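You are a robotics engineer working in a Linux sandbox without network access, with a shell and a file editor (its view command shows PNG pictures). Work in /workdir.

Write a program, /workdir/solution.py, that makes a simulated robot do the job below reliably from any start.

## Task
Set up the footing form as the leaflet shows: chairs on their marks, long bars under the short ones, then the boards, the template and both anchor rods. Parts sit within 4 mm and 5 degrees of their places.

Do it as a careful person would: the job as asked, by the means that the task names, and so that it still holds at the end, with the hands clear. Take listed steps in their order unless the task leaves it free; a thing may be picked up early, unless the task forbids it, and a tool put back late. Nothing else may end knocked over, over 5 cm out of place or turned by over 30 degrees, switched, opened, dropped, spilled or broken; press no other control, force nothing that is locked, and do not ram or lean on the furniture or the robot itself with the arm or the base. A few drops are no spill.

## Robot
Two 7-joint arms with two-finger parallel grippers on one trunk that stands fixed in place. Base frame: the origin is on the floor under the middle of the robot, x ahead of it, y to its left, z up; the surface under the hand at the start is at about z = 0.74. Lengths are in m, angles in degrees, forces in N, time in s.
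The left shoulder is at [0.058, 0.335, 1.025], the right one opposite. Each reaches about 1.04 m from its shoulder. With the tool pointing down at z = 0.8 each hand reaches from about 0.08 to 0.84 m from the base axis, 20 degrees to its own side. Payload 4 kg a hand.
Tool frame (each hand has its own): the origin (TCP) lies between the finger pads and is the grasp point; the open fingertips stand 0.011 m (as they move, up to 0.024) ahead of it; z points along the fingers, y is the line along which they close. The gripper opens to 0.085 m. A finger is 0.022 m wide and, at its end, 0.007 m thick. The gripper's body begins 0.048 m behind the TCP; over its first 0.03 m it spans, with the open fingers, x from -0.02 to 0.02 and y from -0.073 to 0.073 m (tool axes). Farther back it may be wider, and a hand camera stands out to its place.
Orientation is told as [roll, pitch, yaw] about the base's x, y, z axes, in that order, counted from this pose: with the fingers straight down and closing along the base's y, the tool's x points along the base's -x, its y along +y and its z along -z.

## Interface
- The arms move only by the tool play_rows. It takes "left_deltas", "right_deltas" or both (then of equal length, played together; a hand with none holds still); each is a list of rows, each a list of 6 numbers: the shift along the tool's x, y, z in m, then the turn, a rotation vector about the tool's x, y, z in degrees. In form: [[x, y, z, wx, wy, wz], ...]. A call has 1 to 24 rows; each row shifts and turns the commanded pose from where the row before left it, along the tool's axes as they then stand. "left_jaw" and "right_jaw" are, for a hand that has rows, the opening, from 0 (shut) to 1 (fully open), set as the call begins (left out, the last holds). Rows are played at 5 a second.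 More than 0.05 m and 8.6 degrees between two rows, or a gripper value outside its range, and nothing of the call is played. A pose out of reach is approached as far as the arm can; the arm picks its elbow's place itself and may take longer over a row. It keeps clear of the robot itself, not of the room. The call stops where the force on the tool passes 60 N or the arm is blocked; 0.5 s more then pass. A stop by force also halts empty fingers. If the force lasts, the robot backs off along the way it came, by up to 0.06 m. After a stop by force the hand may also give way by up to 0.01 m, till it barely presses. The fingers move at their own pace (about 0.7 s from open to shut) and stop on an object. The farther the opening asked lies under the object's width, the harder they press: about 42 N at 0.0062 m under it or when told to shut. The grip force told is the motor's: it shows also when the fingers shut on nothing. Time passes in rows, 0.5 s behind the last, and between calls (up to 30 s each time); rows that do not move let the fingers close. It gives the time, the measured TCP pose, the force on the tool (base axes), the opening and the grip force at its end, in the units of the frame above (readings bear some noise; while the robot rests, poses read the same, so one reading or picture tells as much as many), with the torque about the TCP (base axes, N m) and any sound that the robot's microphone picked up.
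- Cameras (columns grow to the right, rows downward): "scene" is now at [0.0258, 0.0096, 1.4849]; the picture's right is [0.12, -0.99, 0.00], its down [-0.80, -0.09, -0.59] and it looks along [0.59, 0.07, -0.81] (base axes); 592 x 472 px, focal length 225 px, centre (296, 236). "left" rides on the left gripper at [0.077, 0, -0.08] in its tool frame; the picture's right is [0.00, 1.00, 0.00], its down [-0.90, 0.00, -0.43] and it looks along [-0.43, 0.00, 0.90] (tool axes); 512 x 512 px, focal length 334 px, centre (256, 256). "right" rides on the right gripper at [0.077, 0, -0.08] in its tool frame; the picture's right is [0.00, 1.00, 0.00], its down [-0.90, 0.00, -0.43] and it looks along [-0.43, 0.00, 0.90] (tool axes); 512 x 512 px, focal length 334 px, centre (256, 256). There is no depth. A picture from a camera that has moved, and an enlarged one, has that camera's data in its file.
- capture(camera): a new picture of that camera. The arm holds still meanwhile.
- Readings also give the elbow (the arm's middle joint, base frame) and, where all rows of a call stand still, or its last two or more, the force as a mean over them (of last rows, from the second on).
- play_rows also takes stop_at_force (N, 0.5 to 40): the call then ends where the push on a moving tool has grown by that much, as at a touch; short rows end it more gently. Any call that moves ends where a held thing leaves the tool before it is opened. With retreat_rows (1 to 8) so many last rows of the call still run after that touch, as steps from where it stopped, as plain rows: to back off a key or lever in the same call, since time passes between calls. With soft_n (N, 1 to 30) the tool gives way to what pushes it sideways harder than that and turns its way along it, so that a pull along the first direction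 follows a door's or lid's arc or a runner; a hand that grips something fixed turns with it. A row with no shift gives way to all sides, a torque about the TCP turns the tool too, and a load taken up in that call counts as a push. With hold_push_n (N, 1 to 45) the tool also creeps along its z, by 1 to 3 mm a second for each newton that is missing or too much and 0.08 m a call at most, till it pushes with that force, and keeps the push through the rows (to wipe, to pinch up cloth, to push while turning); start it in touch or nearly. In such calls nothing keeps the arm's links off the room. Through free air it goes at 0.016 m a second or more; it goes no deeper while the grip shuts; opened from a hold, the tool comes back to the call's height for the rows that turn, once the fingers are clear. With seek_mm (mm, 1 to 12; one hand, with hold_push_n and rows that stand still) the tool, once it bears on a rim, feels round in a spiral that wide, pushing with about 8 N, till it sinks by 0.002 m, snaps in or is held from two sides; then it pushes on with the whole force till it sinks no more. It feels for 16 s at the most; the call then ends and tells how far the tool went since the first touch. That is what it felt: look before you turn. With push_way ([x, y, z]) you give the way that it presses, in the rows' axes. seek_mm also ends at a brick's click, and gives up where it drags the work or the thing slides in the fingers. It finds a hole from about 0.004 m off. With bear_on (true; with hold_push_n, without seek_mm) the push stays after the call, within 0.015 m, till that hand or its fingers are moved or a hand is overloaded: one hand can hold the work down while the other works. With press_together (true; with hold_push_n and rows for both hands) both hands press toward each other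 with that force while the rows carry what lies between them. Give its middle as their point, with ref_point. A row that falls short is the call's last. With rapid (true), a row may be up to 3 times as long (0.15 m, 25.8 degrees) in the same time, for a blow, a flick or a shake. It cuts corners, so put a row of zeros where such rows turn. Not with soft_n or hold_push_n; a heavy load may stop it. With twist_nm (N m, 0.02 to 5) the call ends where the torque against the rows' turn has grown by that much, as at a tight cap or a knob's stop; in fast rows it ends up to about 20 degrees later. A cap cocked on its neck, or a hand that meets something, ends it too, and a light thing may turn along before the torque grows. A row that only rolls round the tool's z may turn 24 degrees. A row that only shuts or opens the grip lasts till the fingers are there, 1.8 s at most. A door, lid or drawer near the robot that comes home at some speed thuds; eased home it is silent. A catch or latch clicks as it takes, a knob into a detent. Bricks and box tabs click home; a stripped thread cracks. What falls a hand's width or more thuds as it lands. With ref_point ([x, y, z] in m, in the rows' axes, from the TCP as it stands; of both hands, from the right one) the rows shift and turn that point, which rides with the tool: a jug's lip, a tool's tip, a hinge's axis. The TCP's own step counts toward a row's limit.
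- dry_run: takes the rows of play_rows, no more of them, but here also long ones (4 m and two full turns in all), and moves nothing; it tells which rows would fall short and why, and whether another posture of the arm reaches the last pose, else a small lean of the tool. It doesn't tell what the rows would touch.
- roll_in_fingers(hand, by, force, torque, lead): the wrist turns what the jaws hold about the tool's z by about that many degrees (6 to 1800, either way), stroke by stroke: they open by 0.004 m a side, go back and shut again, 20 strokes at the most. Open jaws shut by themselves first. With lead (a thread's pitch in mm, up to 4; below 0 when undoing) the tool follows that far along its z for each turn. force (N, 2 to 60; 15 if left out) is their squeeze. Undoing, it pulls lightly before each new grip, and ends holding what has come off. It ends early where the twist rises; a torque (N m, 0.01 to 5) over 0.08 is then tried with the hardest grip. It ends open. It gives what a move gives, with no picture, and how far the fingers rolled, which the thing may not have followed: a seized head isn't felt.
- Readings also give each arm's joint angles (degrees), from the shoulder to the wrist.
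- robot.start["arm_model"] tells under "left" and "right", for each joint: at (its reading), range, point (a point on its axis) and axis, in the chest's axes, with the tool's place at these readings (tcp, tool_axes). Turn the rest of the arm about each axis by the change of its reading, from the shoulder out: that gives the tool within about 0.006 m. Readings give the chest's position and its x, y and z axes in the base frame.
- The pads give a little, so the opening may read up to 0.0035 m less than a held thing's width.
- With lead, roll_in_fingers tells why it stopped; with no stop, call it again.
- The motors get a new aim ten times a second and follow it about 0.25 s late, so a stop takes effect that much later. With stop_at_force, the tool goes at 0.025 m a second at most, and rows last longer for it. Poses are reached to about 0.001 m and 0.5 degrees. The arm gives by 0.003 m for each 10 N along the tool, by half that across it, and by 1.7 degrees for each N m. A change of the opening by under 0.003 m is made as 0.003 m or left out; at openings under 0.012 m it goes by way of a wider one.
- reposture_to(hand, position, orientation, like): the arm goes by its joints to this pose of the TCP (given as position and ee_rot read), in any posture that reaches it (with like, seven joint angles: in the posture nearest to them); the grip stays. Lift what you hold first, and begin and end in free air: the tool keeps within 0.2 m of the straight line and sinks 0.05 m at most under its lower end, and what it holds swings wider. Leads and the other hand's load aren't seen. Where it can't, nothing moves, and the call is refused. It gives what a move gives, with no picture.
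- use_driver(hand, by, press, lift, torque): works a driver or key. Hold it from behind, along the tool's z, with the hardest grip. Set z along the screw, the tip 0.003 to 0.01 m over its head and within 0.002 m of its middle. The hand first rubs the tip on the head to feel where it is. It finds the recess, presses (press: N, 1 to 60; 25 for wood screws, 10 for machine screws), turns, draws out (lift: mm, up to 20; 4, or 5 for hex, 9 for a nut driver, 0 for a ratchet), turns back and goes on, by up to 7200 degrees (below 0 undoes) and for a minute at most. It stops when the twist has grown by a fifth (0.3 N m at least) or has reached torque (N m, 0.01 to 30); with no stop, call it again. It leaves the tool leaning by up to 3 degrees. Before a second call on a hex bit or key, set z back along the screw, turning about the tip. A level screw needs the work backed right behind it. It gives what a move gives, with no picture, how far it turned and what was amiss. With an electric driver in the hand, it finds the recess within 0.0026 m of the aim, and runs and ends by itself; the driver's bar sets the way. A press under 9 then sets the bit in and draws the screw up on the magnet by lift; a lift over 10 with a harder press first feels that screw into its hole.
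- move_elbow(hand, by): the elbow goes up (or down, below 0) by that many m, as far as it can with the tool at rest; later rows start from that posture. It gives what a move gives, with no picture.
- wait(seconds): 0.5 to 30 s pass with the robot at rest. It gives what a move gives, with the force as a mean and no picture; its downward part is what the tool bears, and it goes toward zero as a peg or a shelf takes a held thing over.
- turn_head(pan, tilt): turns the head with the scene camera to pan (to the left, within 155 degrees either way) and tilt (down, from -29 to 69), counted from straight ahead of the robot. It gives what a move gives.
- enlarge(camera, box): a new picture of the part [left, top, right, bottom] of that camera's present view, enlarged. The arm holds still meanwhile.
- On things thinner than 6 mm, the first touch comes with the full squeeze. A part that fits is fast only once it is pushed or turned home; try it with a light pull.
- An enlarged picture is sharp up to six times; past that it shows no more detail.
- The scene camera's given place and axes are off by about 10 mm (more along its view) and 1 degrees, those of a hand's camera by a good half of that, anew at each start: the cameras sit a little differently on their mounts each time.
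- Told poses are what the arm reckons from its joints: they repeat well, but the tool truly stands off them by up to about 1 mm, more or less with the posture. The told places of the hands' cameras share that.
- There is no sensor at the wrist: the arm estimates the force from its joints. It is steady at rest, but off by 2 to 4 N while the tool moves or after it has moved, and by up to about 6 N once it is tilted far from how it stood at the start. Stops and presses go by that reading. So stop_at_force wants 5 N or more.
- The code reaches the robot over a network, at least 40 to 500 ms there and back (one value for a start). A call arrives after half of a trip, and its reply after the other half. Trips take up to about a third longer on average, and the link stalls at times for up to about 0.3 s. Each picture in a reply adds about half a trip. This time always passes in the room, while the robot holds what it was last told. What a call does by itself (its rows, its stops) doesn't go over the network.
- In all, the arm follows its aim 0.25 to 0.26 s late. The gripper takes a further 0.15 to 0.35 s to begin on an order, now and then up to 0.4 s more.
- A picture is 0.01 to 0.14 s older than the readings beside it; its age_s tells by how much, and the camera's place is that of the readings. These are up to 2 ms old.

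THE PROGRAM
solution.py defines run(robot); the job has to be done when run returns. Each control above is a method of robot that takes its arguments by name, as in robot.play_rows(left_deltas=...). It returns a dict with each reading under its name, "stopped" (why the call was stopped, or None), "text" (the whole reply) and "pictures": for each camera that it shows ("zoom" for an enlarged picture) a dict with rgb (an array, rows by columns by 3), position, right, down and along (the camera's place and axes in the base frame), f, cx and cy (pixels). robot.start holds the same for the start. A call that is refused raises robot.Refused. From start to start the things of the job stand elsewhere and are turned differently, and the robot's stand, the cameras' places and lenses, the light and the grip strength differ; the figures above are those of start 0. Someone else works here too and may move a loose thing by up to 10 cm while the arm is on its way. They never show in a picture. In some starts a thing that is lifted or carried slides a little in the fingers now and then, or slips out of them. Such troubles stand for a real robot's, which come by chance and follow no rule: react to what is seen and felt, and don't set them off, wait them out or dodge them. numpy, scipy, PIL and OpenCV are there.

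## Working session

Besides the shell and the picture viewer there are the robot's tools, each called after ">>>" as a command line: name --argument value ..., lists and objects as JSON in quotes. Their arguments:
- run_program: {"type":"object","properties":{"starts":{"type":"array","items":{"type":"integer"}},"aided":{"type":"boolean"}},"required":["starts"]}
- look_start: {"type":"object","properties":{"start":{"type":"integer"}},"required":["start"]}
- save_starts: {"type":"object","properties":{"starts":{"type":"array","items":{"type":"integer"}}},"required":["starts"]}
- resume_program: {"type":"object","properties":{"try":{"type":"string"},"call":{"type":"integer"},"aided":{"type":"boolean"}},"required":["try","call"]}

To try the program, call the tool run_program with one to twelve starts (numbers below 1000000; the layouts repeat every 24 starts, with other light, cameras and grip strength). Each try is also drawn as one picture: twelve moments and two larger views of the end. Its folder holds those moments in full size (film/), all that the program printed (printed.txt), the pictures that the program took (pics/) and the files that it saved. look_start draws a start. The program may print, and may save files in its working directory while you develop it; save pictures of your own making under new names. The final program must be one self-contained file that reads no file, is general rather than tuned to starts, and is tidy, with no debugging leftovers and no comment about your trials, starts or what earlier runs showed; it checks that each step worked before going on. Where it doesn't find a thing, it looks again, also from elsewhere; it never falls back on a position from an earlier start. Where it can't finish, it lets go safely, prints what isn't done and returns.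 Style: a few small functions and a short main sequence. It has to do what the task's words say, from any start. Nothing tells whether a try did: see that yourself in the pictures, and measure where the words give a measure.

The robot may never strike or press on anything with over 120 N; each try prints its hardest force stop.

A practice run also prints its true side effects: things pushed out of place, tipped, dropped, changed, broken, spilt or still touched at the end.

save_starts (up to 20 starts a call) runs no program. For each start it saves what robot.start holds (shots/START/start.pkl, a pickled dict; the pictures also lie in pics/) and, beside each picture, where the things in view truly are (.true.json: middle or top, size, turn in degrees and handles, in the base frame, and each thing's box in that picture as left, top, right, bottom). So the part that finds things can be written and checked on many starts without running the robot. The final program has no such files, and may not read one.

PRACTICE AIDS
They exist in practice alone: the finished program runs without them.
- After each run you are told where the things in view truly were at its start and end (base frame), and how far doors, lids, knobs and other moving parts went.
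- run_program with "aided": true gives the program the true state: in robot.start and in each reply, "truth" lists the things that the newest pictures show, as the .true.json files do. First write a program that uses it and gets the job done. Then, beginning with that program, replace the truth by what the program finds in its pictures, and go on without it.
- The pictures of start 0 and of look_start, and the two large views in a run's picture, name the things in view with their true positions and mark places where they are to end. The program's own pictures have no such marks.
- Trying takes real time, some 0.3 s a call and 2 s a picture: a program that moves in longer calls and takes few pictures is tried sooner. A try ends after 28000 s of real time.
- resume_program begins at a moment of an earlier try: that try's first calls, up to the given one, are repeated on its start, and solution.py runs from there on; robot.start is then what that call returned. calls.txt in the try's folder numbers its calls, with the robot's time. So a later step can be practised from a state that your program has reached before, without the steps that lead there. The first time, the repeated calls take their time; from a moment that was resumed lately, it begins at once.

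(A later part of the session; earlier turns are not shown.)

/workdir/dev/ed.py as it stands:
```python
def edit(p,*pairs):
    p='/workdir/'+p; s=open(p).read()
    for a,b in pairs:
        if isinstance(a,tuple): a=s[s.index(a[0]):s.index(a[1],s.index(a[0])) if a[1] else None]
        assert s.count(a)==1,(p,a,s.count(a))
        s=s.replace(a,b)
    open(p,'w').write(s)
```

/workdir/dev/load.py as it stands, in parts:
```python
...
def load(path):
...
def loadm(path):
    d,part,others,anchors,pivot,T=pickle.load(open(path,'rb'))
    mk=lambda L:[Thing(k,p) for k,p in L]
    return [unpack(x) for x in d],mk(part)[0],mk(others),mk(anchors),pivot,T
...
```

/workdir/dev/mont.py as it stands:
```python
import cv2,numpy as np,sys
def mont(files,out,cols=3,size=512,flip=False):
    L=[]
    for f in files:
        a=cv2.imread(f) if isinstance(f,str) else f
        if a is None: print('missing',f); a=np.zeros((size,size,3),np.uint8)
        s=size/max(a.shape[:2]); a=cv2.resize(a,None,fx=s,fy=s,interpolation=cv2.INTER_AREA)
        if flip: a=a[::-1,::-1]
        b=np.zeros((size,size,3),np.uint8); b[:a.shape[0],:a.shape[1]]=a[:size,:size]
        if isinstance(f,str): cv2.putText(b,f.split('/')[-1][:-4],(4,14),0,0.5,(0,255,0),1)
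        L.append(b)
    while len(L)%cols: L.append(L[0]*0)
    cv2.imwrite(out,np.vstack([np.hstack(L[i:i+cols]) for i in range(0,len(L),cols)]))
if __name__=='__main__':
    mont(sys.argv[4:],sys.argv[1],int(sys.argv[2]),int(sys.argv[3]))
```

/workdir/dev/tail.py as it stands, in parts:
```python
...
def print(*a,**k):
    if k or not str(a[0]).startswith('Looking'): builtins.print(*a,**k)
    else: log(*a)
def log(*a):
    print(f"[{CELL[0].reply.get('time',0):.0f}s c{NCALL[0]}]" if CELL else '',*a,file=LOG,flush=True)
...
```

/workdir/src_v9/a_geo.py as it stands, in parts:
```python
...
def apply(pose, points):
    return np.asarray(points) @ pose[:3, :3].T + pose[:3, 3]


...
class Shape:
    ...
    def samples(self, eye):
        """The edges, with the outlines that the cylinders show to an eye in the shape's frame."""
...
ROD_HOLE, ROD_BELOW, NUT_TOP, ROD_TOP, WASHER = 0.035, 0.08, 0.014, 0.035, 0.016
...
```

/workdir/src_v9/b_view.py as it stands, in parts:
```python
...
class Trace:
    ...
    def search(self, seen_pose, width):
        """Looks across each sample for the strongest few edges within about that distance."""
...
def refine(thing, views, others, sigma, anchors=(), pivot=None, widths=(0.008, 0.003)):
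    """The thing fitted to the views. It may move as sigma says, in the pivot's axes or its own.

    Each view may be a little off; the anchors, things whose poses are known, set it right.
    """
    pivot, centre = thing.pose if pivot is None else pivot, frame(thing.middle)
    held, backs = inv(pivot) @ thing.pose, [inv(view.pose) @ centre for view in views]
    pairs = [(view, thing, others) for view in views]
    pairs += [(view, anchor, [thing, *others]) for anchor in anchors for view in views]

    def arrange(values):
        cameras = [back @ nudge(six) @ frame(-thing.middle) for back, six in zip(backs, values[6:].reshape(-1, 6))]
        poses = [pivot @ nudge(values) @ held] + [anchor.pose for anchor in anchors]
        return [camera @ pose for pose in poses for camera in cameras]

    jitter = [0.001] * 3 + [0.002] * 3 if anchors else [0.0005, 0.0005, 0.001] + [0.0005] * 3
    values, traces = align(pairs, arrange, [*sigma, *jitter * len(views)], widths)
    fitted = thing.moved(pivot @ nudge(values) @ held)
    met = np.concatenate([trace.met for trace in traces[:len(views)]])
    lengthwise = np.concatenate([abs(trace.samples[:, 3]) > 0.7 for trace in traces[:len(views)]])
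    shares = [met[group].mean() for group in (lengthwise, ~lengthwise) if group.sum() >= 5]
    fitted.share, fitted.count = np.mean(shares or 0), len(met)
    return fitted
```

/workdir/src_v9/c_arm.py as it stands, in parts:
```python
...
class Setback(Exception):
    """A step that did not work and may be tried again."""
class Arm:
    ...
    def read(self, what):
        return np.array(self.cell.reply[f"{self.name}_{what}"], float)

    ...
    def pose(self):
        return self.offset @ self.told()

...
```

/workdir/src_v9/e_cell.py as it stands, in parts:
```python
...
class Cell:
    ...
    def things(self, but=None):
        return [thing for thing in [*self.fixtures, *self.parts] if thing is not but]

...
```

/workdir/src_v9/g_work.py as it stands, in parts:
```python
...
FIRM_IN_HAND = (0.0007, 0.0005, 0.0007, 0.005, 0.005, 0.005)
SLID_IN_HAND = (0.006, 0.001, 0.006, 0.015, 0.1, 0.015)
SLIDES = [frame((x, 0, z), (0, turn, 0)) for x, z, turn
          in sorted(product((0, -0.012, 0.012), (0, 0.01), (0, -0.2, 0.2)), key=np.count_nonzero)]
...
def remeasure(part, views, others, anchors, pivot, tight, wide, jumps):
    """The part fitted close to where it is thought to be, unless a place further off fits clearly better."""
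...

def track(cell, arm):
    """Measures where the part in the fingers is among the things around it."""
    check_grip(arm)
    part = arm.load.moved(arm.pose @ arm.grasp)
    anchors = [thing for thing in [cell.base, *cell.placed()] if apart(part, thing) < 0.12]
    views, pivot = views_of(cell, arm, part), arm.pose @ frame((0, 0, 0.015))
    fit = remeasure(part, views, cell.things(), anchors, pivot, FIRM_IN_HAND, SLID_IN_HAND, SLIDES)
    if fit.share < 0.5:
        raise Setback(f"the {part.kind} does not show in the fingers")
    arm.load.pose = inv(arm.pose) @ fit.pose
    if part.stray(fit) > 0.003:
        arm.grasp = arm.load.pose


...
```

```bash
cd /workdir && cat dev/load.py; grep -n "def loadm" -A12 dev/*.py | head -30; sed -n '/^class Shape/,$p' src/a_geo.py
```

```text
import pickle,sys,glob,time
sys.path.insert(0,'/workdir/dev')
from mont import mont
for f in sorted(glob.glob('/workdir/src/*.py')): exec(compile(open(f).read(),f,'exec'))
exec(open('/workdir/dev/common.py').read())
def unpack(d):
    bl=[]
    if d['rgb'].ndim<3: d['rgb']=cv2.imdecode(d['rgb'],1)
    for k,p,b,cy in d['blockers']:
        sh=Shape(); sh.boxes=b; sh.cylinders=[x[:3] for x in cy]; bl.append(Thing(k,p,sh))
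    return View(d,d['pose'],bl,d['tint'])
def load(path):
    import os
    if os.path.isdir(path): path+='/data.pkl' if os.path.exists(path+'/data.pkl') else '/data0.pkl'
    V,T,S,B,*more=pickle.load(open(path,'rb'))
    c=Cell(type('R',(),{'start':S})()); c.base=Thing('casting board',B); c.slots=form_slots(B)
    if more:
        c.fixtures,c.parts=[[Thing(k,p) for k,p in L] for L in more[:2]]; c.setbacks=more[2]; c.fixtures[:1]=[c.base]
        for slot in c.slots: slot.part=next((p for p in c.parts if slot.holds(p)),None)
    return c,[unpack(d) for d in V],T
def loadm(path):
    d,part,others,anchors,pivot,T=pickle.load(open(path,'rb'))
    mk=lambda L:[Thing(k,p) for k,p in L]
    return [unpack(x) for x in d],mk(part)[0],mk(others),mk(anchors),pivot,T
def stock(n):
    S,F,P,B=pickle.load(open(f'/workdir/stock/{n}.pkl','rb')); c=Cell(type('R',(),{'start':S})())
    c.fixtures,c.parts=[[Thing(k,p) for k,p in L] for L in (F,P)]; c.base=c.fixtures[0]; c.slots=form_slots(c.base.pose); c.bench=B
    return c
Cell.close_views=lambda c,t:[]
dev/load.py:21:def loadm(path):
dev/load.py-22-    d,part,others,anchors,pivot,T=pickle.load(open(path,'rb'))
dev/load.py-23-    mk=lambda L:[Thing(k,p) for k,p in L]
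dev/load.py-24-    return [unpack(x) for x in d],mk(part)[0],mk(others),mk(anchors),pivot,T
dev/load.py-25-def stock(n):
dev/load.py-26-    S,F,P,B=pickle.load(open(f'/workdir/stock/{n}.pkl','rb')); c=Cell(type('R',(),{'start':S})())
dev/load.py-27-    c.fixtures,c.parts=[[Thing(k,p) for k,p in L] for L in (F,P)]; c.base=c.fixtures[0]; c.slots=form_slots(c.base.pose); c.bench=B
dev/load.py-28-    return c
dev/load.py-29-Cell.close_views=lambda c,t:[]
--
dev/t9.py:2:def loadm(path):
dev/t9.py-3-    d,part,others,anchors,pivot,T=pickle.load(open(path,'rb'))
dev/t9.py-4-    for x in d: x['rgb']=cv2.imdecode(x['rgb'],1)
dev/t9.py-5-    mk=lambda L:[Thing(k,p) for k,p in L]
dev/t9.py-6-    return [unpack(x) for x in d],mk(part)[0],mk(others),mk(anchors),pivot,T
dev/t9.py-7-if __name__=='__main__':
dev/t9.py-8-  for r in (0.00635,0.006,0.0058,0.0056,0.0054):
dev/t9.py-9-    out=[]
dev/t9.py-10-    for path in sorted(glob.glob('runs/011_*/m0*.pkl')):
dev/t9.py-11-        try: vs,part,others,anchors,pivot,T=loadm(path)
dev/t9.py-12-        except Exception as e: continue
dev/t9.py-13-        if 'bar' not in part.kind: continue
dev/t9.py-14-        sh=Shape(); L=part.shape.bounds[1,0]; sh.cylinder(-L,L,r,dark=True); part.shape=sh
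class Shape:
    """Boxes and cylinders (along x) that hide and obstruct, and edges to match in pictures.

    An edge sample is a row: point, tangent, and the side that is brighter (zero if unknown).
    """

    def __init__(self, spacing=0.004, vagueness=0.0004):
        self.spacing, self.vagueness, self.boxes, self.cylinders = spacing, vagueness, [], []
        self.edges = np.zeros((0, 9))

    def box(self, x, y, z):
        self.boxes.append(np.sort([x, y, z]).T)

    def cylinder(self, start, end, radius):
        self.cylinders.append((start, end, radius))
        self.box((start, end), (-radius, radius), (-radius, radius))

    def line(self, a, b, bright=(0, 0, 0)):
        a, b = np.array(a, float), np.array(b, float)
        count = max(1, round(norm(b - a) / self.spacing))
        rows = [np.r_[a + (b - a) * (i + 0.5) / count, unit(b - a), bright] for i in range(count)]
        self.edges = np.vstack([self.edges, rows])

    def outline(self, x, y, z, inside=0, corner=0.0):
        """A level rectangle; inside is 1 where it is brighter than its surroundings, -1 where darker."""
        (x0, x1), (y0, y1) = sorted(x), sorted(y)
        for side, sign in ((y0, inside), (y1, -inside)):
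            self.line((x0 + corner, side, z), (x1 - corner, side, z), (0, sign, 0))
        for side, sign in ((x0, inside), (x1, -inside)):
            self.line((side, y0 + corner, z), (side, y1 - corner, z), (sign, 0, 0))

    def uprights(self, xs, ys, z):
        for x, y in product(xs, ys):
            self.line((x, y, z[0]), (x, y, z[1]))

    def hole(self, x, z, radius):
        for angle in np.arange(12) * np.pi / 6:
            out = np.array([np.cos(angle), np.sin(angle), 0])
            self.edges = np.vstack([self.edges, np.r_[(x, 0, z) + radius * out, -out[1], out[0], 0, out]])

    def samples(self, eye):
        """The edges, with the outlines that the cylinders show to an eye in the shape's frame."""
        rows = [self.edges]
        toward = np.r_[0, unit(eye[1:])]
        across = np.cross((1, 0, 0), toward)
        for start, end, radius in self.cylinders:
            count = max(1, round((end - start) / self.spacing))
            along = np.outer(start + (end - start) * (np.arange(count) + 0.5) / count, (1, 0, 0))
            cosine = min(radius / max(norm(eye[1:]), 1e-6), 1)
            for sign in (-1, 1):
                out = cosine * toward + sign * np.sqrt(1 - cosine ** 2) * across
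                rows.append(np.c_[along + radius * out, np.tile(np.r_[1, 0, 0, out], (count, 1))])
            for x, sign in ((start, -1), (end, 1)):
                facing = np.sign(eye[0] - x) == sign
                angles = np.linspace(-1.1, 1.1, int(radius / 0.0009)) + np.pi * facing
                out = np.outer(np.cos(angles), toward) + np.outer(np.sin(angles), across)
                rows.append(np.c_[(x, 0, 0) + radius * out, np.cross((1, 0, 0), out),
                                  np.tile((sign, 0, 0), (len(out), 1))])
        return np.vstack(rows)

    @cached_property
    def corners(self):
        return np.array([corner for low, high in self.boxes for corner in product(*zip(low, high))])

    @cached_property
    def bounds(self):
        return np.array([self.corners.min(0), self.corners.max(0)])

    @cached_property
    def middle(self):
        return self.bounds.mean(0)

    @cached_property
    def size(self):
        return self.bounds[1] - self.bounds[0]

    @cached_property
    def core(self):
        """Points spread through the inside of the boxes."""
        points = []
        for low, high in self.boxes:
            counts = np.ceil((high - low) / max(2.5 * self.spacing, 0.0075)).astype(int)
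            axes = [a + (b - a) * (np.arange(n) + 0.5) / n for a, b, n in zip(low, high, counts)]
            points.append(np.stack(np.meshgrid(*axes), -1).reshape(-1, 3))
        return np.vstack(points)

    @cached_property
    def skin(self):
        """Points on the surface, closer on the thin pieces."""
        points = []
        for low, high in self.boxes:
            spacing = np.clip((high - low).min() / 3, 0.003, 0.012)
            axes = [np.linspace(a, b, int(np.ceil((b - a) / spacing)) + 1) for a, b in zip(low, high)]
            grid = np.stack(np.meshgrid(*axes), -1).reshape(-1, 3)
            points.append(grid[((grid == low) | (grid == high)).any(1)])
            if self.cylinders:
                points[-1][:, 1:] *= high[1] / np.maximum(norm(points[-1][:, 1:], axis=1, keepdims=True), high[1])
        return np.vstack(points)


def both(half):
    return -half, half


THICK, HIGH, NOTCH, NOTCH_DEPTH, TAB = 0.019, 0.0889, 0.0206, 0.045, 0.0196
MARK_X, MARK_Y = 0.075, 0.05
WALL_X, WALL_Y = 0.1365, 0.1111
PLATE, SEAT, CHAIR_HIGH, POSTS, PIN = 0.012, 0.0297, 0.06, 0.027, 0.016
BAR, GROOVE = 0.0127, 0.0127
ROD_HOLE, ROD_BELOW, NUT_TOP, ROD_TOP, WASHER = 0.035, 0.08, 0.014, 0.035, 0.016


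def casting_shape():
    shape = Shape(0.007, 0.00015)
    shape.box(both(0.1845), both(0.157), (-PLATE, 0))
    shape.outline(both(0.1843), both(0.157), -0.0005)
    for x, y in product(both(MARK_X), both(MARK_Y)):
        for half, inside in ((0.0245, 1), (0.0215, -1)):
            shape.outline((x - half, x + half), (y - half, y + half), 0, inside, 0.003)
    for sign in (-1, 1):
        for x, y in (((sign * 0.147, sign * 0.166), both(0.07)), (both(0.08), (sign * 0.1215, sign * 0.1405))):
            shape.box(x, y, (0, 0.0117))
            shape.outline(x, y, 0.0117, 1)
    return shape


def chair_shape():
    shape = Shape(0.002)
    shape.box(both(0.02), both(0.02), (0, 0.0035))
    shape.outline(both(0.02), both(0.02), 0.0035, corner=0.005)
    shape.outline(both(0.02), both(0.02), 0, corner=0.005)
    shape.box(both(0.0115), both(0.0115), (SEAT - 0.004, SEAT))
    shape.outline(both(0.0115), both(0.0115), SEAT, corner=0.005)
    for sx, sy in product((-1, 1), repeat=2):
        x, y = (sx * 0.007, sx * 0.0135), (sy * 0.007, sy * 0.0135)
        tip_x, tip_y = (sx * 0.0105, sx * 0.0135), (sy * 0.0105, sy * 0.0135)
        shape.box(x, y, (0.0035, 0.05))
        shape.box(tip_x, tip_y, (0.05, CHAIR_HIGH))
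        shape.uprights(x, y, (0.005, 0.049))
        shape.uprights(x[1:], y[1:], (0.049, CHAIR_HIGH))
        shape.outline(tip_x, tip_y, CHAIR_HIGH)
    return shape


def bar_shape(length):
    shape = Shape()
    shape.cylinder(-length / 2, length / 2, BAR / 2 - 0.0004)
    return shape


def board_shape(notch_at, open_above):
    """A board on its edge, with a notch near each end; those with notches above carry a pin."""
    shape, y, top = Shape(), both(THICK / 2), HIGH - 0.0007
    inner, outer, end = notch_at - NOTCH / 2, notch_at + NOTCH / 2, notch_at + NOTCH / 2 + TAB
    floor = HIGH - NOTCH_DEPTH if open_above else NOTCH_DEPTH
    body, toothed = ((0, floor), (floor, top)) if open_above else ((floor, top), (0, floor))
    teeth = [(-end, -outer), both(inner), (outer, end)]
    shape.box(both(end), y, body)
    for x in teeth:
        shape.box(x, y, toothed)
    for x in teeth if open_above else [both(end)]:
        shape.outline(x, y, top, 1)
    for x in [both(end)] if open_above else teeth:
        shape.outline(x, y, 0.0003)
    for x in ((-outer, -inner), (inner, outer)):
        shape.outline(x, y, floor)
        shape.uprights(x, y, toothed)
    shape.uprights(both(end), y, (0, top))
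    if open_above:
        shape.box(both(0.003), both(0.003), (top, HIGH + PIN))
    return shape


def template_shape():
    shape = Shape()
    shape.box(both(0.158), both(0.019), (0, THICK - 0.0007))
    for z in (0.0007, THICK - 0.0007):
        shape.outline(both(0.158), both(0.019), z)
    for sign, (x, radius) in product((-1, 1), ((ROD_HOLE, 0.0069), (WALL_X, 0.00365))):
        shape.hole(sign * x, THICK - 0.0009, radius)
    return shape


def rod_shape():
    """Along x from the tip to the top, with the origin under the washer."""
    shape = Shape(0.003)
    for start, end, radius in ((-ROD_BELOW, 0, 0.006), (0, 0.003, WASHER), (0.003, NUT_TOP, 0.0103),
                               (NUT_TOP, ROD_TOP, 0.006)):
        shape.cylinder(start, end, radius)
    return shape


def block_shape():
    shape = Shape()
    shape.box(both(0.065), both(0.03), (0, 0.0395))
    shape.outline(both(0.065), both(0.03), 0.0395, 1)
    for x in both(0.03):
        shape.hole(x, 0.04, 0.0072)
    return shape


def rest_shape():
    shape = Shape()
    for sign in (-1, 1):
        beam, rail = (sign * 0.048, sign * 0.067), (sign * 0.069, sign * 0.083)
        shape.box(both(0.085), beam, (0, GROOVE))
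        shape.box(rail, both(0.048), (0, 0.01))
        shape.outline(rail, both(0.048), 0.01, 1)
        for x in ((-0.085, -0.074), (-0.052, -0.032), (-0.01, 0.01), (0.032, 0.052), (0.074, 0.085)):
            shape.box(x, beam, (GROOVE, 0.022))
            shape.outline(x, beam, 0.022, 1)
    return shape


def leaflet_shape():
    """Behind its lower edge, which runs along y."""
    shape = Shape()
    for step in range(6):
        shape.box((0.028 * step if step else -0.012, 0.2), both(0.212), (0, 0.045 * (step + 1)))
    return shape


def fingertip_reach(opening):
    return np.sqrt(0.0572 ** 2 - (opening / 2 - 0.0055) ** 2) - 0.0329


@lru_cache(None)
def gripper_shape(opening):
    shape, half, tip = Shape(), opening / 2, fingertip_reach(opening)
    for sign in (-1, 1):
        for x, inner, outer, near, far in ((0.011, 0, 0.007, 0.012, 0), (0.011, 0, 0.010, 0.024, 0.012),
                                           (0.011, 0, 0.014, 0.038, 0.024), (0.0195, 0.002, 0.032, 0.072, 0.038)):
            shape.box(both(x), (sign * (half + inner), sign * (half + outer)), (tip - near, tip - far))
    shape.box(both(0.02), both(0.073), (-0.1, -0.048))
    shape.box(both(0.04), both(0.045), (-0.15, -0.075))
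    shape.box(both(0.047), both(0.047), (-0.36, -0.15))
    shape.box((0.047, 0.08), both(0.047), (-0.2, -0.14))
    shape.box((0.058, 0.106), both(0.02), (-0.12, -0.074))
    return shape


def fingertips_shape():
    """The outline that the open pads show to the hand's camera."""
    shape, tip = Shape(0.0015, 0), fingertip_reach(0.085)
    shape.box(both(0.001), both(0.001), (0, 0.001))
    for sign in (-1, 1):
        inner = sign * 0.0425
        shape.line((0.009, inner, tip), (-0.009, inner, tip), (0, -sign, 0))
        shape.line((-0.011, inner, tip - 0.003), (-0.011, inner, tip - 0.034), (0, -sign, 0))
        shape.line((0.011, inner, tip), (0.011, inner + sign * 0.006, tip))
    return shape


BARS = ("long bar", "short bar")
ROUND = (*BARS, "rod")
SHAPES = {
    "casting board": casting_shape(), "chair": chair_shape(),
    "long bar": bar_shape(0.21), "short bar": bar_shape(0.16),
    "short board": board_shape(WALL_Y, True), "long board": board_shape(WALL_X, False),
    "template": template_shape(), "rod": rod_shape(),
    "rod block": block_shape(), "bar rest": rest_shape(), "leaflet": leaflet_shape(),
    "fingertips": fingertips_shape(),
}


def crossing(boxes, eye, rays):
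    """How far along each ray it enters and leaves each box."""
    a, b = (boxes[:, 0] - eye) / rays, (boxes[:, 1] - eye) / rays
    return np.minimum(a, b).max(2), np.maximum(a, b).min(2)


class Thing:
    """A shape at a pose. A fitted thing also tells what share of how many edge samples were met."""

    def __init__(self, kind, pose, shape=None):
        self.kind, self.pose, self.shape = kind, pose, shape or SHAPES[kind]
        self.share, self.count, self.doubts = 0.0, 0, 0

    @property
    def at(self):
        return self.pose[:3, 3]

    @property
    def corners(self):
        return apply(self.pose, self.shape.corners)

    @property
    def extent(self):
        """The lowest and highest corner of a box around it, in the base's axes."""
        return self.middle + np.outer((-0.5, 0.5), abs(self.pose[:3, :3]) @ self.shape.size)

    @property
    def middle(self):
        return apply(self.pose, self.shape.middle)

    @property
    def fallen(self):
        return self.kind not in ROUND and self.pose[2, 2] < 0.95

    @property
    def confirmed(self):
        return self.share > 0.55 and self.count > 40

    @property
    def refuted(self):
        return self.share < 0.38 and self.count > 70

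    def moved(self, pose):
        return Thing(self.kind, pose, self.shape)

    def stray(self, other):
        """How far the corners of the same thing in another pose are from these, at most."""
        return norm(other.corners - self.corners, axis=1).max()

    def adopt(self, fit):
        """Takes on a new measurement; one that differs by no more than its noise counts half."""
        noise = 0.002 if fit.share > 0.7 else 0.004
        self.pose = part_way(self.pose, fit.pose, 0.5) if self.stray(fit) < noise else fit.pose

    def distance(self, points, limit=np.inf):
        """Of each point from the thing, up to the limit; below zero inside."""
        (low, high), boxes = self.shape.bounds, np.array(self.shape.boxes)
        local, distances = apply(inv(self.pose), points), np.full(len(points), limit)
        if self.shape.cylinders:
            local[:, 1], local[:, 2] = norm(local[:, 1:], axis=1), 0
        near = ((local > low - limit) & (local < high + limit)).all(1)
        out = np.maximum(boxes[:, 0] - local[near, None], local[near, None] - boxes[:, 1])
        distances[near] = (norm(np.maximum(out, 0), axis=2) + np.minimum(out.max(2), 0)).min(1)
        return np.minimum(distances, limit)

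    def spans(self, points):
        """Which points lie over or under a level thing."""
        return (abs(apply(inv(self.pose), points)[..., :2]) < self.shape.bounds[1, :2] - 0.003).all(-1)

    def hides(self, points, eye):
        """Which points lie behind the thing, seen from the eye."""
        back = inv(self.pose)
        eye = apply(back, eye)
        rays = (apply(back, points) - eye)[:, None] + 1e-9
        enter, leave = crossing(self.shape.bounds[None], eye, rays)
        hidden = ((enter < leave) & (enter < 1) & (leave > 0))[:, 0]
        if not hidden.any():
            return hidden
        rays = rays[hidden]
        enter, leave = crossing(np.array(self.shape.boxes) + [[0.0004], [-0.0004]], eye, rays)
        if self.shape.cylinders:
            radii = np.array([cylinder[2] for cylinder in self.shape.cylinders]) - 0.0004
            square = (rays[..., 1:] ** 2).sum(2)
            middle = -(rays[..., 1:] @ eye[1:]) / square
            spread = middle ** 2 - (eye[1:] @ eye[1:] - radii ** 2) / square
            half = np.where(spread > 0, np.sqrt(abs(spread)), -1)
            enter, leave = np.maximum(enter, middle - half), np.minimum(leave, middle + half)
        hidden[hidden] = ((enter < leave) & (enter < 1) & (enter > 0)).any(1)
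        return hidden
```

```bash
cd /workdir && cat > dev/t37.py <<'E'
exec(open('dev/load.py').read())
import re
TR=[]
_al=align
def align(pairs,arrange,sigma,widths):
    v,t=_al(pairs,arrange,sigma,widths); TR[:]=t[:2]; return v,t
def tipshare():
    m=np.concatenate([t.met[(t.samples[:,0]<-0.0795)&(abs(t.samples[:,3])<0.7)] for t in TR]); return (m.mean() if len(m) else -1),len(m)
def desc(f,x):
    e=(f.middle-x['centre'])*1000; tilt=np.degrees(np.arccos(min(abs(f.pose[2,0]),1)))
    return f"e{norm(e[:2]):4.1f} t{tilt:4.1f} s{f.share:.2f}"
for r in sys.argv[1:]:
    for l in open(r+'/log.txt'):
        m=re.search(r'track rod .*#(\d+)',l)
        if not m or 'SETBACK' in l: continue
        vs,part,others,anchors,pivot,T=loadm(f'{r}/m{int(m[1]):03d}.pkl')
        x=min([x for x in T if 'anchor rod' in x['name']][::-1],key=lambda x:norm(part.middle-x['centre']))
        a=refine(part,vs,others,FIRM_IN_HAND,anchors,pivot,(0.003,0.0015)); ta=tipshare()
        b=refine(part,vs,others,SLID_IN_HAND,anchors,pivot,(0.008,0.004,0.0015)); tb=tipshare()
        d=norm(apply(a.pose,(-.08,0,0))-apply(b.pose,(-.08,0,0)))*1000
        print(r[5:],m[1],'true',x['tilt'],'| near',desc(a,x),f'tip {ta[0]:.1f}/{ta[1]}','| wide',desc(b,x),f'tip {tb[0]:.1f}/{tb[1]} d{d:.1f}',flush=True)
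E
cat dev/par.sh; time dev/par.sh dev/t37.py runs/026_start* runs/025_start* | sort > /tmp/rods.txt; wc -l /tmp/rods.txt; cat /tmp/rods.txt | cut -c1-130
```

```text
#!/bin/bash
# par.sh script args... : splits args over two processes
s=$1; shift; a=(); b=(); i=0
for x in "$@"; do if (( i++ % 2 )); then b+=($x); else a+=($x); fi; done
export OMP_NUM_THREADS=1
python3 $s "${a[@]}" > /tmp/pa.txt 2>&1 & python3 $s "${b[@]}" > /tmp/pb.txt 2>&1; wait; cat /tmp/pa.txt /tmp/pb.txt
67 /tmp/rods.txt
025_start157 89 true 0 | near e 1.3 t 0.4 s0.86 tip 1.0/6 | wide e 2.1 t 0.5 s0.87 tip 1.0/6 d0.5
025_start157 93 true 1 | near e 1.0 t 0.3 s0.95 tip 0.6/12 | wide e 0.8 t 0.3 s0.97 tip 0.8/12 d0.6
025_start158 104 true 1 | near e 0.7 t 0.6 s0.93 tip 0.5/12 | wide e 0.8 t 0.8 s0.93 tip 0.4/12 d0.2
025_start158 108 true 0 | near e 1.9 t 0.3 s0.98 tip 1.0/6 | wide e 5.7 t 1.4 s0.97 tip 1.0/6 d2.9
025_start160 117 true 0 | near e 0.4 t 0.2 s0.90 tip 0.5/12 | wide e 0.6 t 0.3 s0.93 tip 0.4/12 d0.6
025_start160 121 true 0 | near e 1.0 t 0.4 s0.93 tip 0.5/6 | wide e 3.1 t 0.5 s0.96 tip 1.0/6 d1.9
025_start161 75 true 1 | near e 0.4 t 0.2 s0.93 tip 0.8/12 | wide e 0.5 t 0.3 s0.93 tip 0.6/12 d0.3
025_start161 79 true 0 | near e 1.4 t 0.4 s0.98 tip 1.0/6 | wide e 5.1 t 1.5 s0.96 tip 1.0/6 d2.8
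025_start161 80 true 1 | near e 1.2 t 0.3 s0.95 tip 1.0/6 | wide e 4.9 t 1.7 s0.93 tip 1.0/6 d2.8
025_start162 125 true 1 | near e 0.7 t 0.4 s0.82 tip 1.0/6 | wide e 5.3 t 2.0 s0.87 tip 1.0/6 d3.5
025_start162 129 true 1 | near e 0.3 t 0.6 s0.87 tip 0.2/12 | wide e 0.6 t 0.8 s0.88 tip 0.2/12 d0.3
025_start162 130 true 0 | near e 0.7 t 0.0 s0.86 tip 0.2/12 | wide e 0.9 t 0.2 s0.86 tip 0.2/12 d0.5
025_start163 68 true 0 | near e 0.9 t 0.4 s0.90 tip 0.5/12 | wide e 1.1 t 0.4 s0.91 tip 0.5/12 d0.0
025_start163 78 true 1 | near e 0.8 t 0.6 s0.87 tip 0.2/12 | wide e 1.0 t 1.1 s0.87 tip 0.2/12 d0.8
025_start164 72 true 1 | near e 0.6 t 0.6 s0.92 tip 0.2/12 | wide e 0.6 t 0.7 s0.93 tip 0.2/12 d0.1
025_start164 79 true 0 | near e 0.2 t 0.3 s0.93 tip 0.3/12 | wide e 0.2 t 0.5 s0.92 tip 0.2/12 d0.1
025_start164 80 true 0 | near e 0.4 t 0.1 s0.93 tip 0.2/12 | wide e 0.4 t 0.1 s0.92 tip 0.1/12 d0.1
025_start165 157 true 0 | near e 0.4 t 0.1 s0.95 tip 0.5/12 | wide e 0.4 t 0.1 s0.95 tip 0.5/12 d0.1
025_start165 161 true 0 | near e 2.0 t 0.2 s0.97 tip 1.0/6 | wide e 3.7 t 0.5 s0.95 tip 1.0/6 d1.5
025_start165 162 true 0 | near e 1.5 t 0.1 s0.96 tip 1.0/6 | wide e 3.1 t 0.6 s0.97 tip 1.0/6 d1.5
025_start167 126 true 1 | near e 0.7 t 0.6 s0.93 tip 0.7/12 | wide e 0.8 t 0.7 s0.93 tip 0.7/12 d0.0
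025_start167 130 true 1 | near e 0.6 t 0.3 s0.91 tip 0.1/12 | wide e 0.9 t 0.5 s0.92 tip 0.0/12 d0.1
025_start167 131 true 0 | near e 1.0 t 0.1 s0.91 tip 0.4/12 | wide e 1.1 t 0.1 s0.92 tip 0.3/12 d0.1
026_start145 80 true 1 | near e 0.6 t 0.4 s0.93 tip 1.0/6 | wide e 1.1 t 0.5 s0.92 tip 1.0/6 d0.3
026_start145 84 true 0 | near e 2.0 t 0.2 s0.95 tip 1.0/6 | wide e 6.5 t 1.7 s0.91 tip 1.0/6 d3.4
026_start145 85 true 0 | near e 1.7 t 0.2 s0.95 tip 1.0/6 | wide e 5.8 t 1.6 s0.94 tip 1.0/6 d3.2
026_start146 91 true 4 | near e 1.2 t 0.5 s0.88 tip 0.0/6 | wide e 3.2 t 4.0 s0.90 tip 1.0/6 d8.0
026_start146 92 true 3 | near e 1.7 t 0.8 s0.91 tip 0.2/6 | wide e 2.1 t 3.3 s0.92 tip 1.0/6 d7.1
026_start146 93 true 3 | near e 1.9 t 0.4 s0.89 tip 0.0/6 | wide e 1.9 t 3.0 s0.92 tip 1.0/6 d7.1
026_start146 94 true 3 | near e 1.9 t 0.4 s0.91 tip 0.2/6 | wide e 2.3 t 3.3 s0.89 tip 1.0/6 d7.3
026_start146 95 true 3 | near e 1.8 t 0.2 s0.90 tip 0.0/6 | wide e 2.2 t 3.4 s0.91 tip 1.0/6 d7.3
026_start146 96 true 3 | near e 2.1 t 0.3 s0.91 tip 0.3/6 | wide e 2.1 t 2.9 s0.89 tip 1.0/6 d7.3
026_start147 73 true 1 | near e 1.1 t 0.5 s0.93 tip 0.8/12 | wide e 1.1 t 0.6 s0.91 tip 0.6/12 d0.2
026_start147 77 true 0 | near e 0.7 t 0.6 s0.94 tip 0.3/12 | wide e 0.7 t 0.7 s0.93 tip 0.2/12 d0.2
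026_start147 78 true 0 | near e 0.6 t 0.3 s0.92 tip 0.2/12 | wide e 0.6 t 0.3 s0.91 tip 0.2/12 d0.0
026_start148 115 true 0 | near e 0.5 t 0.3 s0.93 tip 1.0/6 | wide e 4.2 t 1.1 s0.91 tip 1.0/6 d3.0
026_start148 119 true 1 | near e 0.6 t 0.3 s0.86 tip 0.0/6 | wide e 1.2 t 0.1 s0.87 tip 0.3/6 d0.8
026_start149 102 true 1 | near e 0.7 t 0.6 s0.91 tip 0.2/12 | wide e 0.8 t 0.8 s0.92 tip 0.3/12 d0.4
026_start149 103 true 0 | near e 0.8 t 0.3 s0.91 tip 0.2/12 | wide e 0.9 t 0.4 s0.92 tip 0.3/12 d0.8
026_start149 107 true 0 | near e 2.1 t 0.2 s0.97 tip 1.0/6 | wide e 3.4 t 0.3 s0.96 tip 1.0/6 d1.1
026_start149 108 true 0 | near e 0.8 t 0.2 s0.95 tip 1.0/6 | wide e 2.5 t 0.6 s0.94 tip 1.0/6 d1.4
026_start150 82 true 3 | near e 0.5 t 0.2 s0.76 tip 0.3/12 | wide e 1.7 t 3.6 s0.92 tip 0.5/12 d5.4
026_start150 83 true 0 | near e 0.6 t 0.3 s0.89 tip 0.3/12 | wide e 0.6 t 0.3 s0.88 tip 0.4/12 d0.0
026_start150 89 true 0 | near e 2.0 t 0.2 s0.93 tip 0.3/12 | wide e 2.2 t 0.2 s0.93 tip 0.5/12 d0.4
026_start150 90 true 0 | near e 1.5 t 0.1 s0.92 tip 0.5/12 | wide e 1.5 t 0.1 s0.93 tip 0.5/12 d0.1
026_start151 90 true 0 | near e 1.2 t 0.5 s0.90 tip 1.0/6 | wide e 5.0 t 5.1 s0.92 tip 1.0/6 d2.9
026_start151 94 true 1 | near e 1.0 t 0.9 s0.87 tip 0.4/12 | wide e 1.1 t 1.2 s0.87 tip 0.2/12 d0.4
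026_start152 137 true 0 | near e 0.6 t 0.2 s0.92 tip 0.5/12 | wide e 0.9 t 0.1 s0.92 tip 0.4/12 d0.4
026_start152 141 true 1 | near e 0.8 t 0.8 s0.85 tip 0.2/12 | wide e 0.6 t 1.1 s0.87 tip 0.5/12 d0.4
026_start152 142 true 0 | near e 0.3 t 0.1 s0.87 tip 0.5/12 | wide e 0.2 t 0.3 s0.87 tip 0.5/12 d0.2
026_start153 143 true 1 | near e 0.9 t 0.4 s0.83 tip 1.0/6 | wide e 1.7 t 0.5 s0.84 tip 1.0/6 d0.8
026_start153 147 true 0 | near e 1.2 t 0.4 s0.96 tip 1.0/6 | wide e 2.3 t 0.1 s0.96 tip 1.0/6 d1.0
026_start153 148 true 0 | near e 0.7 t 0.3 s0.95 tip 1.0/6 | wide e 1.3 t 2.8 s0.93 tip 1.0/6 d5.0
026_start153 80 true 1 | near e 1.8 t 0.6 s0.86 tip 0.3/12 | wide e 1.9 t 0.8 s0.85 tip 0.3/12 d0.1
026_start154 101 true 6 | near e 2.6 t 1.2 s0.73 tip 0.0/12 | wide e 0.7 t 6.5 s0.94 tip 0.2/12 d8.6
026_start154 102 true 1 | near e 0.5 t 0.5 s0.90 tip 0.2/12 | wide e 0.5 t 0.6 s0.90 tip 0.2/12 d0.2
026_start154 86 true 4 | near e 1.9 t 0.5 s0.89 tip 0.0/6 | wide e 2.0 t 3.5 s0.95 tip 1.0/6 d7.3
026_start154 87 true 3 | near e 1.8 t 0.2 s0.91 tip 0.2/6 | wide e 5.7 t 2.1 s0.90 tip 0.8/6 d6.4
026_start154 88 true 3 | near e 2.0 t 0.9 s0.94 tip 0.5/6 | wide e 1.6 t 0.8 s0.94 tip 0.5/6 d0.7
026_start154 89 true 3 | near e 1.4 t 0.1 s0.95 tip 0.3/6 | wide e 4.9 t 2.0 s0.89 tip 0.7/6 d5.8
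026_start154 90 true 3 | near e 2.3 t 0.8 s0.95 tip 0.7/6 | wide e 2.7 t 1.2 s0.98 tip 0.8/6 d0.9
026_start154 91 true 4 | near e 1.7 t 0.5 s0.94 tip 0.2/6 | wide e 6.8 t 2.8 s0.85 tip 0.5/6 d8.5
026_start154 92 true 3 | near e 1.3 t 0.3 s0.94 tip 0.3/6 | wide e 1.6 t 0.5 s0.92 tip 0.2/6 d0.7
026_start154 96 true 1 | near e 1.5 t 0.2 s0.93 tip 1.0/6 | wide e 2.7 t 0.6 s0.93 tip 1.0/6 d1.1
026_start154 97 true 1 | near e 1.1 t 0.2 s0.92 tip 1.0/6 | wide e 2.5 t 0.7 s0.91 tip 1.0/6 d1.4
026_start155 92 true 1 | near e 1.5 t 0.4 s0.88 tip 0.3/12 | wide e 1.4 t 0.5 s0.89 tip 0.4/12 d0.5
026_start155 96 true 1 | near e 1.6 t 0.4 s0.97 tip 1.0/6 | wide e 3.7 t 1.6 s0.99 tip 1.0/6 d2.4
real	0m14.431s
user	0m24.611s
sys	0m0.550s
```

```bash
cd /workdir && python3 - <<'E'
s=open('dev/t37.py').read()
i=s.index("        b=refine(")
s=s[:i]+'''        out=[]
        for sg,w in (((0.0007,0.0005,0.0007,0.005,0.05,0.005),(0.008,0.004,0.0015)),((0.001,0.0005,0.001,0.005,0.05,0.005),(0.008,0.008,0.004,0.0015))):
            b=refine(part,vs,others,sg,anchors,pivot,w); tb=tipshare()
            d=norm(apply(a.pose,(-.08,0,0))-apply(b.pose,(-.08,0,0)))*1000
            out.append(f'| {desc(b,x)} tip {tb[0]:.1f} d{d:.1f}')
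        print(r[5:].replace('_start',' '),m[1],'T',x['tilt'],'|',desc(a,x),f'tip {ta[0]:.1f}/{ta[1]}',*out,flush=True)
'''
open('dev/t37.py','w').write(s)
E
time dev/par.sh dev/t37.py runs/026_start* runs/025_start* runs/023_start* runs/022_start* | sort > /tmp/rods.txt; wc -l /tmp/rods.txt; cat /tmp/rods.txt | awk '{d=$NF; sub("d","",d); if (d+0>1.2 || $5>1) print}' | cut -c1-140
```

```text
130 /tmp/rods.txt
022 103 74 T 32 | e38.2 t 0.2 s0.33 tip 0.0/12 | e41.8 t 3.5 s0.36 tip 0.4 d7.3 | e41.7 t 3.4 s0.37 tip 0.5 d7.1
022 103 75 T 22 | e 9.7 t 0.5 s0.49 tip 0.1/12 | e 7.0 t 4.6 s0.58 tip 0.7 d7.0 | e 6.5 t 6.1 s0.57 tip 0.5 d9.0
022 103 76 T 0 | e 0.2 t 0.2 s0.78 tip 0.9/12 | e 0.2 t 0.2 s0.87 tip 0.8 d1.6 | e 0.1 t 0.2 s0.86 tip 0.7 d1.9
022 105 81 T 4 | e 0.6 t 1.1 s0.77 tip 0.4/12 | e 0.7 t 3.4 s0.87 tip 0.1 d3.4 | e 0.7 t 3.4 s0.86 tip 0.1 d3.4
022 105 82 T 3 | e 0.7 t 1.0 s0.83 tip 0.2/12 | e 1.2 t 2.6 s0.90 tip 0.3 d2.1 | e 1.1 t 2.7 s0.90 tip 0.3 d2.1
022 105 83 T 1 | e 0.8 t 0.3 s0.82 tip 0.2/12 | e 1.3 t 1.4 s0.87 tip 0.3 d2.1 | e 1.3 t 1.4 s0.87 tip 0.3 d2.1
022 105 87 T 3 | e 0.9 t 0.5 s0.78 tip 0.2/12 | e 1.4 t 2.6 s0.83 tip 0.0 d3.2 | e 1.4 t 2.7 s0.84 tip 0.0 d3.2
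022 105 88 T 2 | e 0.6 t 0.3 s0.80 tip 0.2/12 | e 1.4 t 2.5 s0.91 tip 0.6 d3.2 | e 1.4 t 2.5 s0.90 tip 0.6 d3.2
022 105 89 T 2 | e 1.1 t 0.3 s0.79 tip 0.1/12 | e 1.3 t 2.5 s0.90 tip 0.5 d3.4 | e 1.3 t 2.5 s0.90 tip 0.5 d3.3
022 107 69 T 4 | e 1.3 t 0.9 s0.71 tip 0.1/12 | e 0.4 t 3.6 s0.87 tip 0.2 d3.8 | e 0.3 t 3.6 s0.87 tip 0.2 d3.9
022 115 67 T 4 | e 1.4 t 1.4 s0.81 tip 0.3/12 | e 0.6 t 4.0 s0.92 tip 0.6 d3.4 | e 0.7 t 4.0 s0.92 tip 0.5 d3.3
022 115 68 T 2 | e 0.5 t 1.4 s0.85 tip 0.2/12 | e 0.7 t 2.4 s0.91 tip 0.6 d1.0 | e 0.7 t 2.5 s0.91 tip 0.5 d1.3
022 116 67 T 3 | e 1.1 t 0.7 s0.79 tip 0.2/12 | e 0.7 t 2.5 s0.89 tip 0.2 d2.7 | e 0.7 t 2.5 s0.88 tip 0.2 d2.7
023 120 107 T 4 | e 2.4 t 1.2 s0.88 tip 0.0/6 | e 0.9 t 4.0 s0.94 tip 0.7 d6.0 | e 1.0 t 4.0 s0.94 tip 0.7 d6.1
023 120 108 T 3 | e 0.3 t 0.6 s0.89 tip 0.0/6 | e 2.0 t 2.9 s0.98 tip 1.0 d4.1 | e 2.3 t 2.8 s0.98 tip 1.0 d4.3
023 120 109 T 3 | e 0.2 t 0.3 s0.92 tip 0.0/6 | e 1.6 t 2.5 s0.99 tip 1.0 d3.6 | e 1.8 t 2.4 s0.99 tip 1.0 d3.7
023 128 67 T 2 | e 1.3 t 0.3 s0.94 tip 0.5/6 | e 1.3 t 0.6 s0.93 tip 0.5 d0.3 | e 1.2 t 0.6 s0.93 tip 0.5 d0.3
026 146 91 T 4 | e 1.2 t 0.5 s0.88 tip 0.0/6 | e 2.8 t 4.1 s0.91 tip 1.0 d7.7 | e 2.9 t 4.1 s0.90 tip 1.0 d7.8
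026 146 92 T 3 | e 1.7 t 0.8 s0.91 tip 0.2/6 | e 2.0 t 3.3 s0.89 tip 1.0 d7.1 | e 2.0 t 3.3 s0.89 tip 1.0 d7.0
026 146 93 T 3 | e 1.9 t 0.4 s0.89 tip 0.0/6 | e 4.7 t 2.4 s0.85 tip 0.7 d5.0 | e 5.0 t 2.3 s0.85 tip 0.7 d5.2
026 146 94 T 3 | e 1.9 t 0.4 s0.91 tip 0.2/6 | e 2.0 t 3.4 s0.90 tip 1.0 d7.2 | e 2.1 t 3.3 s0.87 tip 1.0 d7.2
026 146 95 T 3 | e 1.8 t 0.2 s0.90 tip 0.0/6 | e 1.8 t 3.5 s0.92 tip 1.0 d7.0 | e 2.0 t 3.5 s0.91 tip 1.0 d7.1
026 146 96 T 3 | e 2.1 t 0.3 s0.91 tip 0.3/6 | e 3.0 t 0.9 s0.89 tip 0.2 d1.6 | e 3.5 t 1.2 s0.86 tip 0.2 d2.5
026 150 82 T 3 | e 0.5 t 0.2 s0.76 tip 0.3/12 | e 1.7 t 3.5 s0.93 tip 0.5 d5.4 | e 1.8 t 3.5 s0.92 tip 0.5 d5.5
026 153 148 T 0 | e 0.7 t 0.3 s0.95 tip 1.0/6 | e 2.4 t 2.3 s0.94 tip 1.0 d5.6 | e 2.1 t 2.4 s0.94 tip 1.0 d5.4
026 154 101 T 6 | e 2.6 t 1.2 s0.73 tip 0.0/12 | e 0.7 t 6.5 s0.95 tip 0.2 d8.6 | e 0.6 t 6.5 s0.93 tip 0.2 d8.6
026 154 86 T 4 | e 1.9 t 0.5 s0.89 tip 0.0/6 | e 1.7 t 3.7 s0.93 tip 1.0 d7.2 | e 1.7 t 3.6 s0.94 tip 1.0 d7.1
026 154 87 T 3 | e 1.8 t 0.2 s0.91 tip 0.2/6 | e 4.8 t 2.3 s0.89 tip 0.8 d5.7 | e 5.1 t 2.3 s0.90 tip 0.8 d5.8
026 154 88 T 3 | e 2.0 t 0.9 s0.94 tip 0.5/6 | e 1.7 t 0.8 s0.95 tip 0.5 d0.7 | e 1.7 t 0.8 s0.95 tip 0.5 d0.7
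026 154 89 T 3 | e 1.4 t 0.1 s0.95 tip 0.3/6 | e 4.0 t 2.2 s0.89 tip 0.7 d5.1 | e 4.2 t 2.2 s0.89 tip 0.7 d5.2
026 154 90 T 3 | e 2.3 t 0.8 s0.95 tip 0.7/6 | e 2.4 t 1.2 s0.96 tip 0.8 d0.6 | e 2.4 t 1.2 s0.96 tip 0.8 d0.5
026 154 91 T 4 | e 1.7 t 0.5 s0.94 tip 0.2/6 | e 5.8 t 3.0 s0.85 tip 0.5 d7.6 | e 6.0 t 2.9 s0.86 tip 0.5 d7.8
026 154 92 T 3 | e 1.3 t 0.3 s0.94 tip 0.3/6 | e 1.3 t 0.2 s0.92 tip 0.2 d0.1 | e 1.3 t 0.3 s0.92 tip 0.2 d0.2
real	0m46.825s
user	1m26.396s
sys	0m0.724s
```

```bash
cd /workdir && cat dev/ed.py && python3 - <<'E'
exec(open('dev/ed.py').read())
edit('src/b_view.py',
('''    met = np.concatenate([trace.met for trace in traces[:len(views)]])
    lengthwise = np.concatenate([abs(trace.samples[:, 3]) > 0.7 for trace in traces[:len(views)]])
''','''    met = np.concatenate([trace.met for trace in traces[:len(views)]])
    samples = np.vstack([trace.samples for trace in traces[:len(views)]])
    lengthwise = abs(samples[:, 3]) > 0.7
'''),
("    fitted.share, fitted.count = np.mean(shares or 0), len(met)\n","    fitted.share, fitted.count, fitted.missed = np.mean(shares or 0), len(met), samples[~met, :3]\n"))
edit('src/a_geo.py',
('A fitted thing also tells what share of how many edge samples were met."""','A fitted thing also tells what share of how many edge samples were met, and which not."""'),
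("        self.share, self.count, self.doubts = 0.0, 0, 0\n","        self.share, self.count, self.missed, self.doubts = 0.0, 0, None, 0\n"))
edit('src/g_work.py',
("SLID_IN_HAND = (0.006, 0.001, 0.006, 0.015, 0.1, 0.015)\n","SWUNG_IN_HAND = (0.0007, 0.0005, 0.0007, 0.005, 0.05, 0.005)\nSLID_IN_HAND = (0.006, 0.001, 0.006, 0.015, 0.1, 0.015)\n"),
('''def track(cell, arm):''','''def find_tip(rod, views, others, anchors, pivot):
    """The fitted rod, swung in the fingers if its tip then fits better. Its sides tell little about that."""
    def merit_of(fit):
        return fit.share - 0.02 * np.sum(fit.missed[:, 0] < 0.0005 - ROD_BELOW)

    swung = refine(rod, views, others, SWUNG_IN_HAND, anchors, pivot, (0.008, 0.004, 0.0015))
    return swung if merit_of(swung) > merit_of(rod) + 0.04 else rod


def track(cell, arm):'''),
('''    if fit.share < 0.5:
        raise Setback(f"the {part.kind} does not show in the fingers")
''','''    if part.kind == "rod":
        fit = find_tip(fit, views, cell.things(), anchors, pivot)
    if fit.share < 0.5:
        raise Setback(f"the {part.kind} does not show in the fingers")
'''))
s=open('dev/t37.py').read()
i=s.index("        a=refine(")
s=s[:i]+'''        a=remeasure(part,vs,others,anchors,pivot,FIRM_IN_HAND,SLID_IN_HAND,SLIDES)
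        b=find_tip(a,vs,others,anchors,pivot)
        d=norm(apply(a.pose,(-.08,0,0))-apply(b.pose,(-.08,0,0)))*1000
        print(r[5:].replace('_start',' '),m[1],'T',x['tilt'],'|',desc(a,x),'|',desc(b,x),f'd{d:.1f}',flush=True)
'''
open('dev/t37.py','w').write(s)
E
time dev/par.sh dev/t37.py runs/026_start* runs/025_start* runs/023_start* runs/022_start* runs/019_start* | sort > /tmp/rods.txt; wc -l /tmp/rods.txt; cat /tmp/rods.txt | awk '{d=$NF; sub("d","",d); if (d+0>0.5 || $5>1) print}' | cut -c1-140
```

```text
def edit(p,*pairs):
    p='/workdir/'+p; s=open(p).read()
    for a,b in pairs:
        if isinstance(a,tuple): a=s[s.index(a[0]):s.index(a[1],s.index(a[0])) if a[1] else None]
        assert s.count(a)==1,(p,a,s.count(a))
        s=s.replace(a,b)
    open(p,'w').write(s)
151 /tmp/rods.txt
019 119 79 T 24 | e 2.0 t15.4 s0.75 | e 2.0 t15.4 s0.75 d0.0
019 119 80 T 8 | e 2.3 t 8.3 s0.92 | e 2.3 t 8.3 s0.92 d0.0
022 103 74 T 32 | e13.9 t10.5 s0.57 | e13.9 t10.5 s0.57 d0.0
022 103 75 T 22 | e 1.1 t22.5 s0.91 | e 1.1 t22.5 s0.91 d0.0
022 103 76 T 0 | e 0.2 t 0.2 s0.78 | e 0.3 t 0.3 s0.87 d1.6
022 105 81 T 4 | e 0.6 t 1.1 s0.77 | e 0.6 t 1.1 s0.77 d0.0
022 105 82 T 3 | e 0.7 t 1.0 s0.83 | e 1.2 t 2.6 s0.90 d2.1
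022 105 83 T 1 | e 0.8 t 0.3 s0.82 | e 1.3 t 1.4 s0.88 d2.2
022 105 87 T 3 | e 0.9 t 0.5 s0.78 | e 0.9 t 0.5 s0.78 d0.0
022 105 88 T 2 | e 0.6 t 0.3 s0.80 | e 1.5 t 2.4 s0.91 d3.2
022 105 89 T 2 | e 1.3 t 2.5 s0.91 | e 1.3 t 2.5 s0.91 d0.0
022 107 69 T 4 | e 0.4 t 3.7 s0.86 | e 0.4 t 3.7 s0.86 d0.0
022 108 78 T 0 | e 0.6 t 0.2 s0.92 | e 0.3 t 0.4 s0.97 d0.6
022 108 79 T 0 | e 0.9 t 0.3 s0.95 | e 2.0 t 0.4 s0.98 d1.2
022 108 80 T 0 | e 1.3 t 0.2 s0.93 | e 2.1 t 0.2 s0.97 d1.0
022 115 67 T 4 | e 1.4 t 1.4 s0.81 | e 0.4 t 4.0 s0.93 d3.6
022 115 68 T 2 | e 0.5 t 1.4 s0.85 | e 0.6 t 2.4 s0.91 d1.0
022 116 67 T 3 | e 0.8 t 2.5 s0.90 | e 0.8 t 2.5 s0.90 d0.0
023 120 107 T 4 | e 2.4 t 1.2 s0.88 | e 1.0 t 3.9 s0.94 d6.0
023 120 108 T 3 | e 0.3 t 0.6 s0.89 | e 2.6 t 2.6 s0.98 d4.5
023 120 109 T 3 | e 0.2 t 0.3 s0.92 | e 2.2 t 2.1 s0.99 d3.8
023 128 67 T 2 | e 1.3 t 0.3 s0.94 | e 1.3 t 0.3 s0.94 d0.0
025 160 121 T 0 | e 1.0 t 0.4 s0.93 | e 2.0 t 0.4 s0.96 d1.1
026 146 91 T 4 | e 1.2 t 0.5 s0.88 | e 2.8 t 4.1 s0.90 d7.7
026 146 92 T 3 | e 1.7 t 0.8 s0.91 | e 1.8 t 3.4 s0.89 d6.9
026 146 93 T 3 | e 1.9 t 0.4 s0.89 | e 1.6 t 3.1 s0.91 d6.8
026 146 94 T 3 | e 1.9 t 0.4 s0.91 | e 1.9 t 3.4 s0.89 d7.1
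026 146 95 T 3 | e 1.8 t 0.2 s0.90 | e 1.8 t 3.5 s0.92 d7.0
026 146 96 T 3 | e 2.1 t 0.3 s0.91 | e 1.7 t 3.1 s0.87 d6.9
026 149 103 T 0 | e 0.8 t 0.3 s0.91 | e 0.9 t 0.3 s0.92 d0.8
026 150 82 T 3 | e 1.7 t 3.6 s0.92 | e 1.7 t 3.6 s0.92 d0.0
026 154 101 T 6 | e 0.7 t 6.5 s0.94 | e 0.7 t 6.5 s0.94 d0.0
026 154 86 T 4 | e 1.9 t 0.5 s0.89 | e 1.6 t 3.6 s0.92 d7.0
026 154 87 T 3 | e 1.8 t 0.2 s0.91 | e 1.9 t 3.4 s0.93 d6.4
026 154 88 T 3 | e 2.0 t 0.9 s0.94 | e 1.7 t 3.2 s0.96 d7.0
026 154 89 T 3 | e 1.4 t 0.1 s0.95 | e 2.1 t 3.4 s0.95 d6.5
026 154 90 T 3 | e 2.3 t 0.8 s0.95 | e 2.6 t 1.2 s0.97 d0.8
026 154 91 T 4 | e 1.7 t 0.5 s0.94 | e 1.9 t 3.7 s0.97 d6.8
026 154 92 T 3 | e 1.3 t 0.3 s0.94 | e 2.1 t 2.8 s0.96 d6.3
real	0m36.111s
user	1m2.663s
sys	0m0.871s
```

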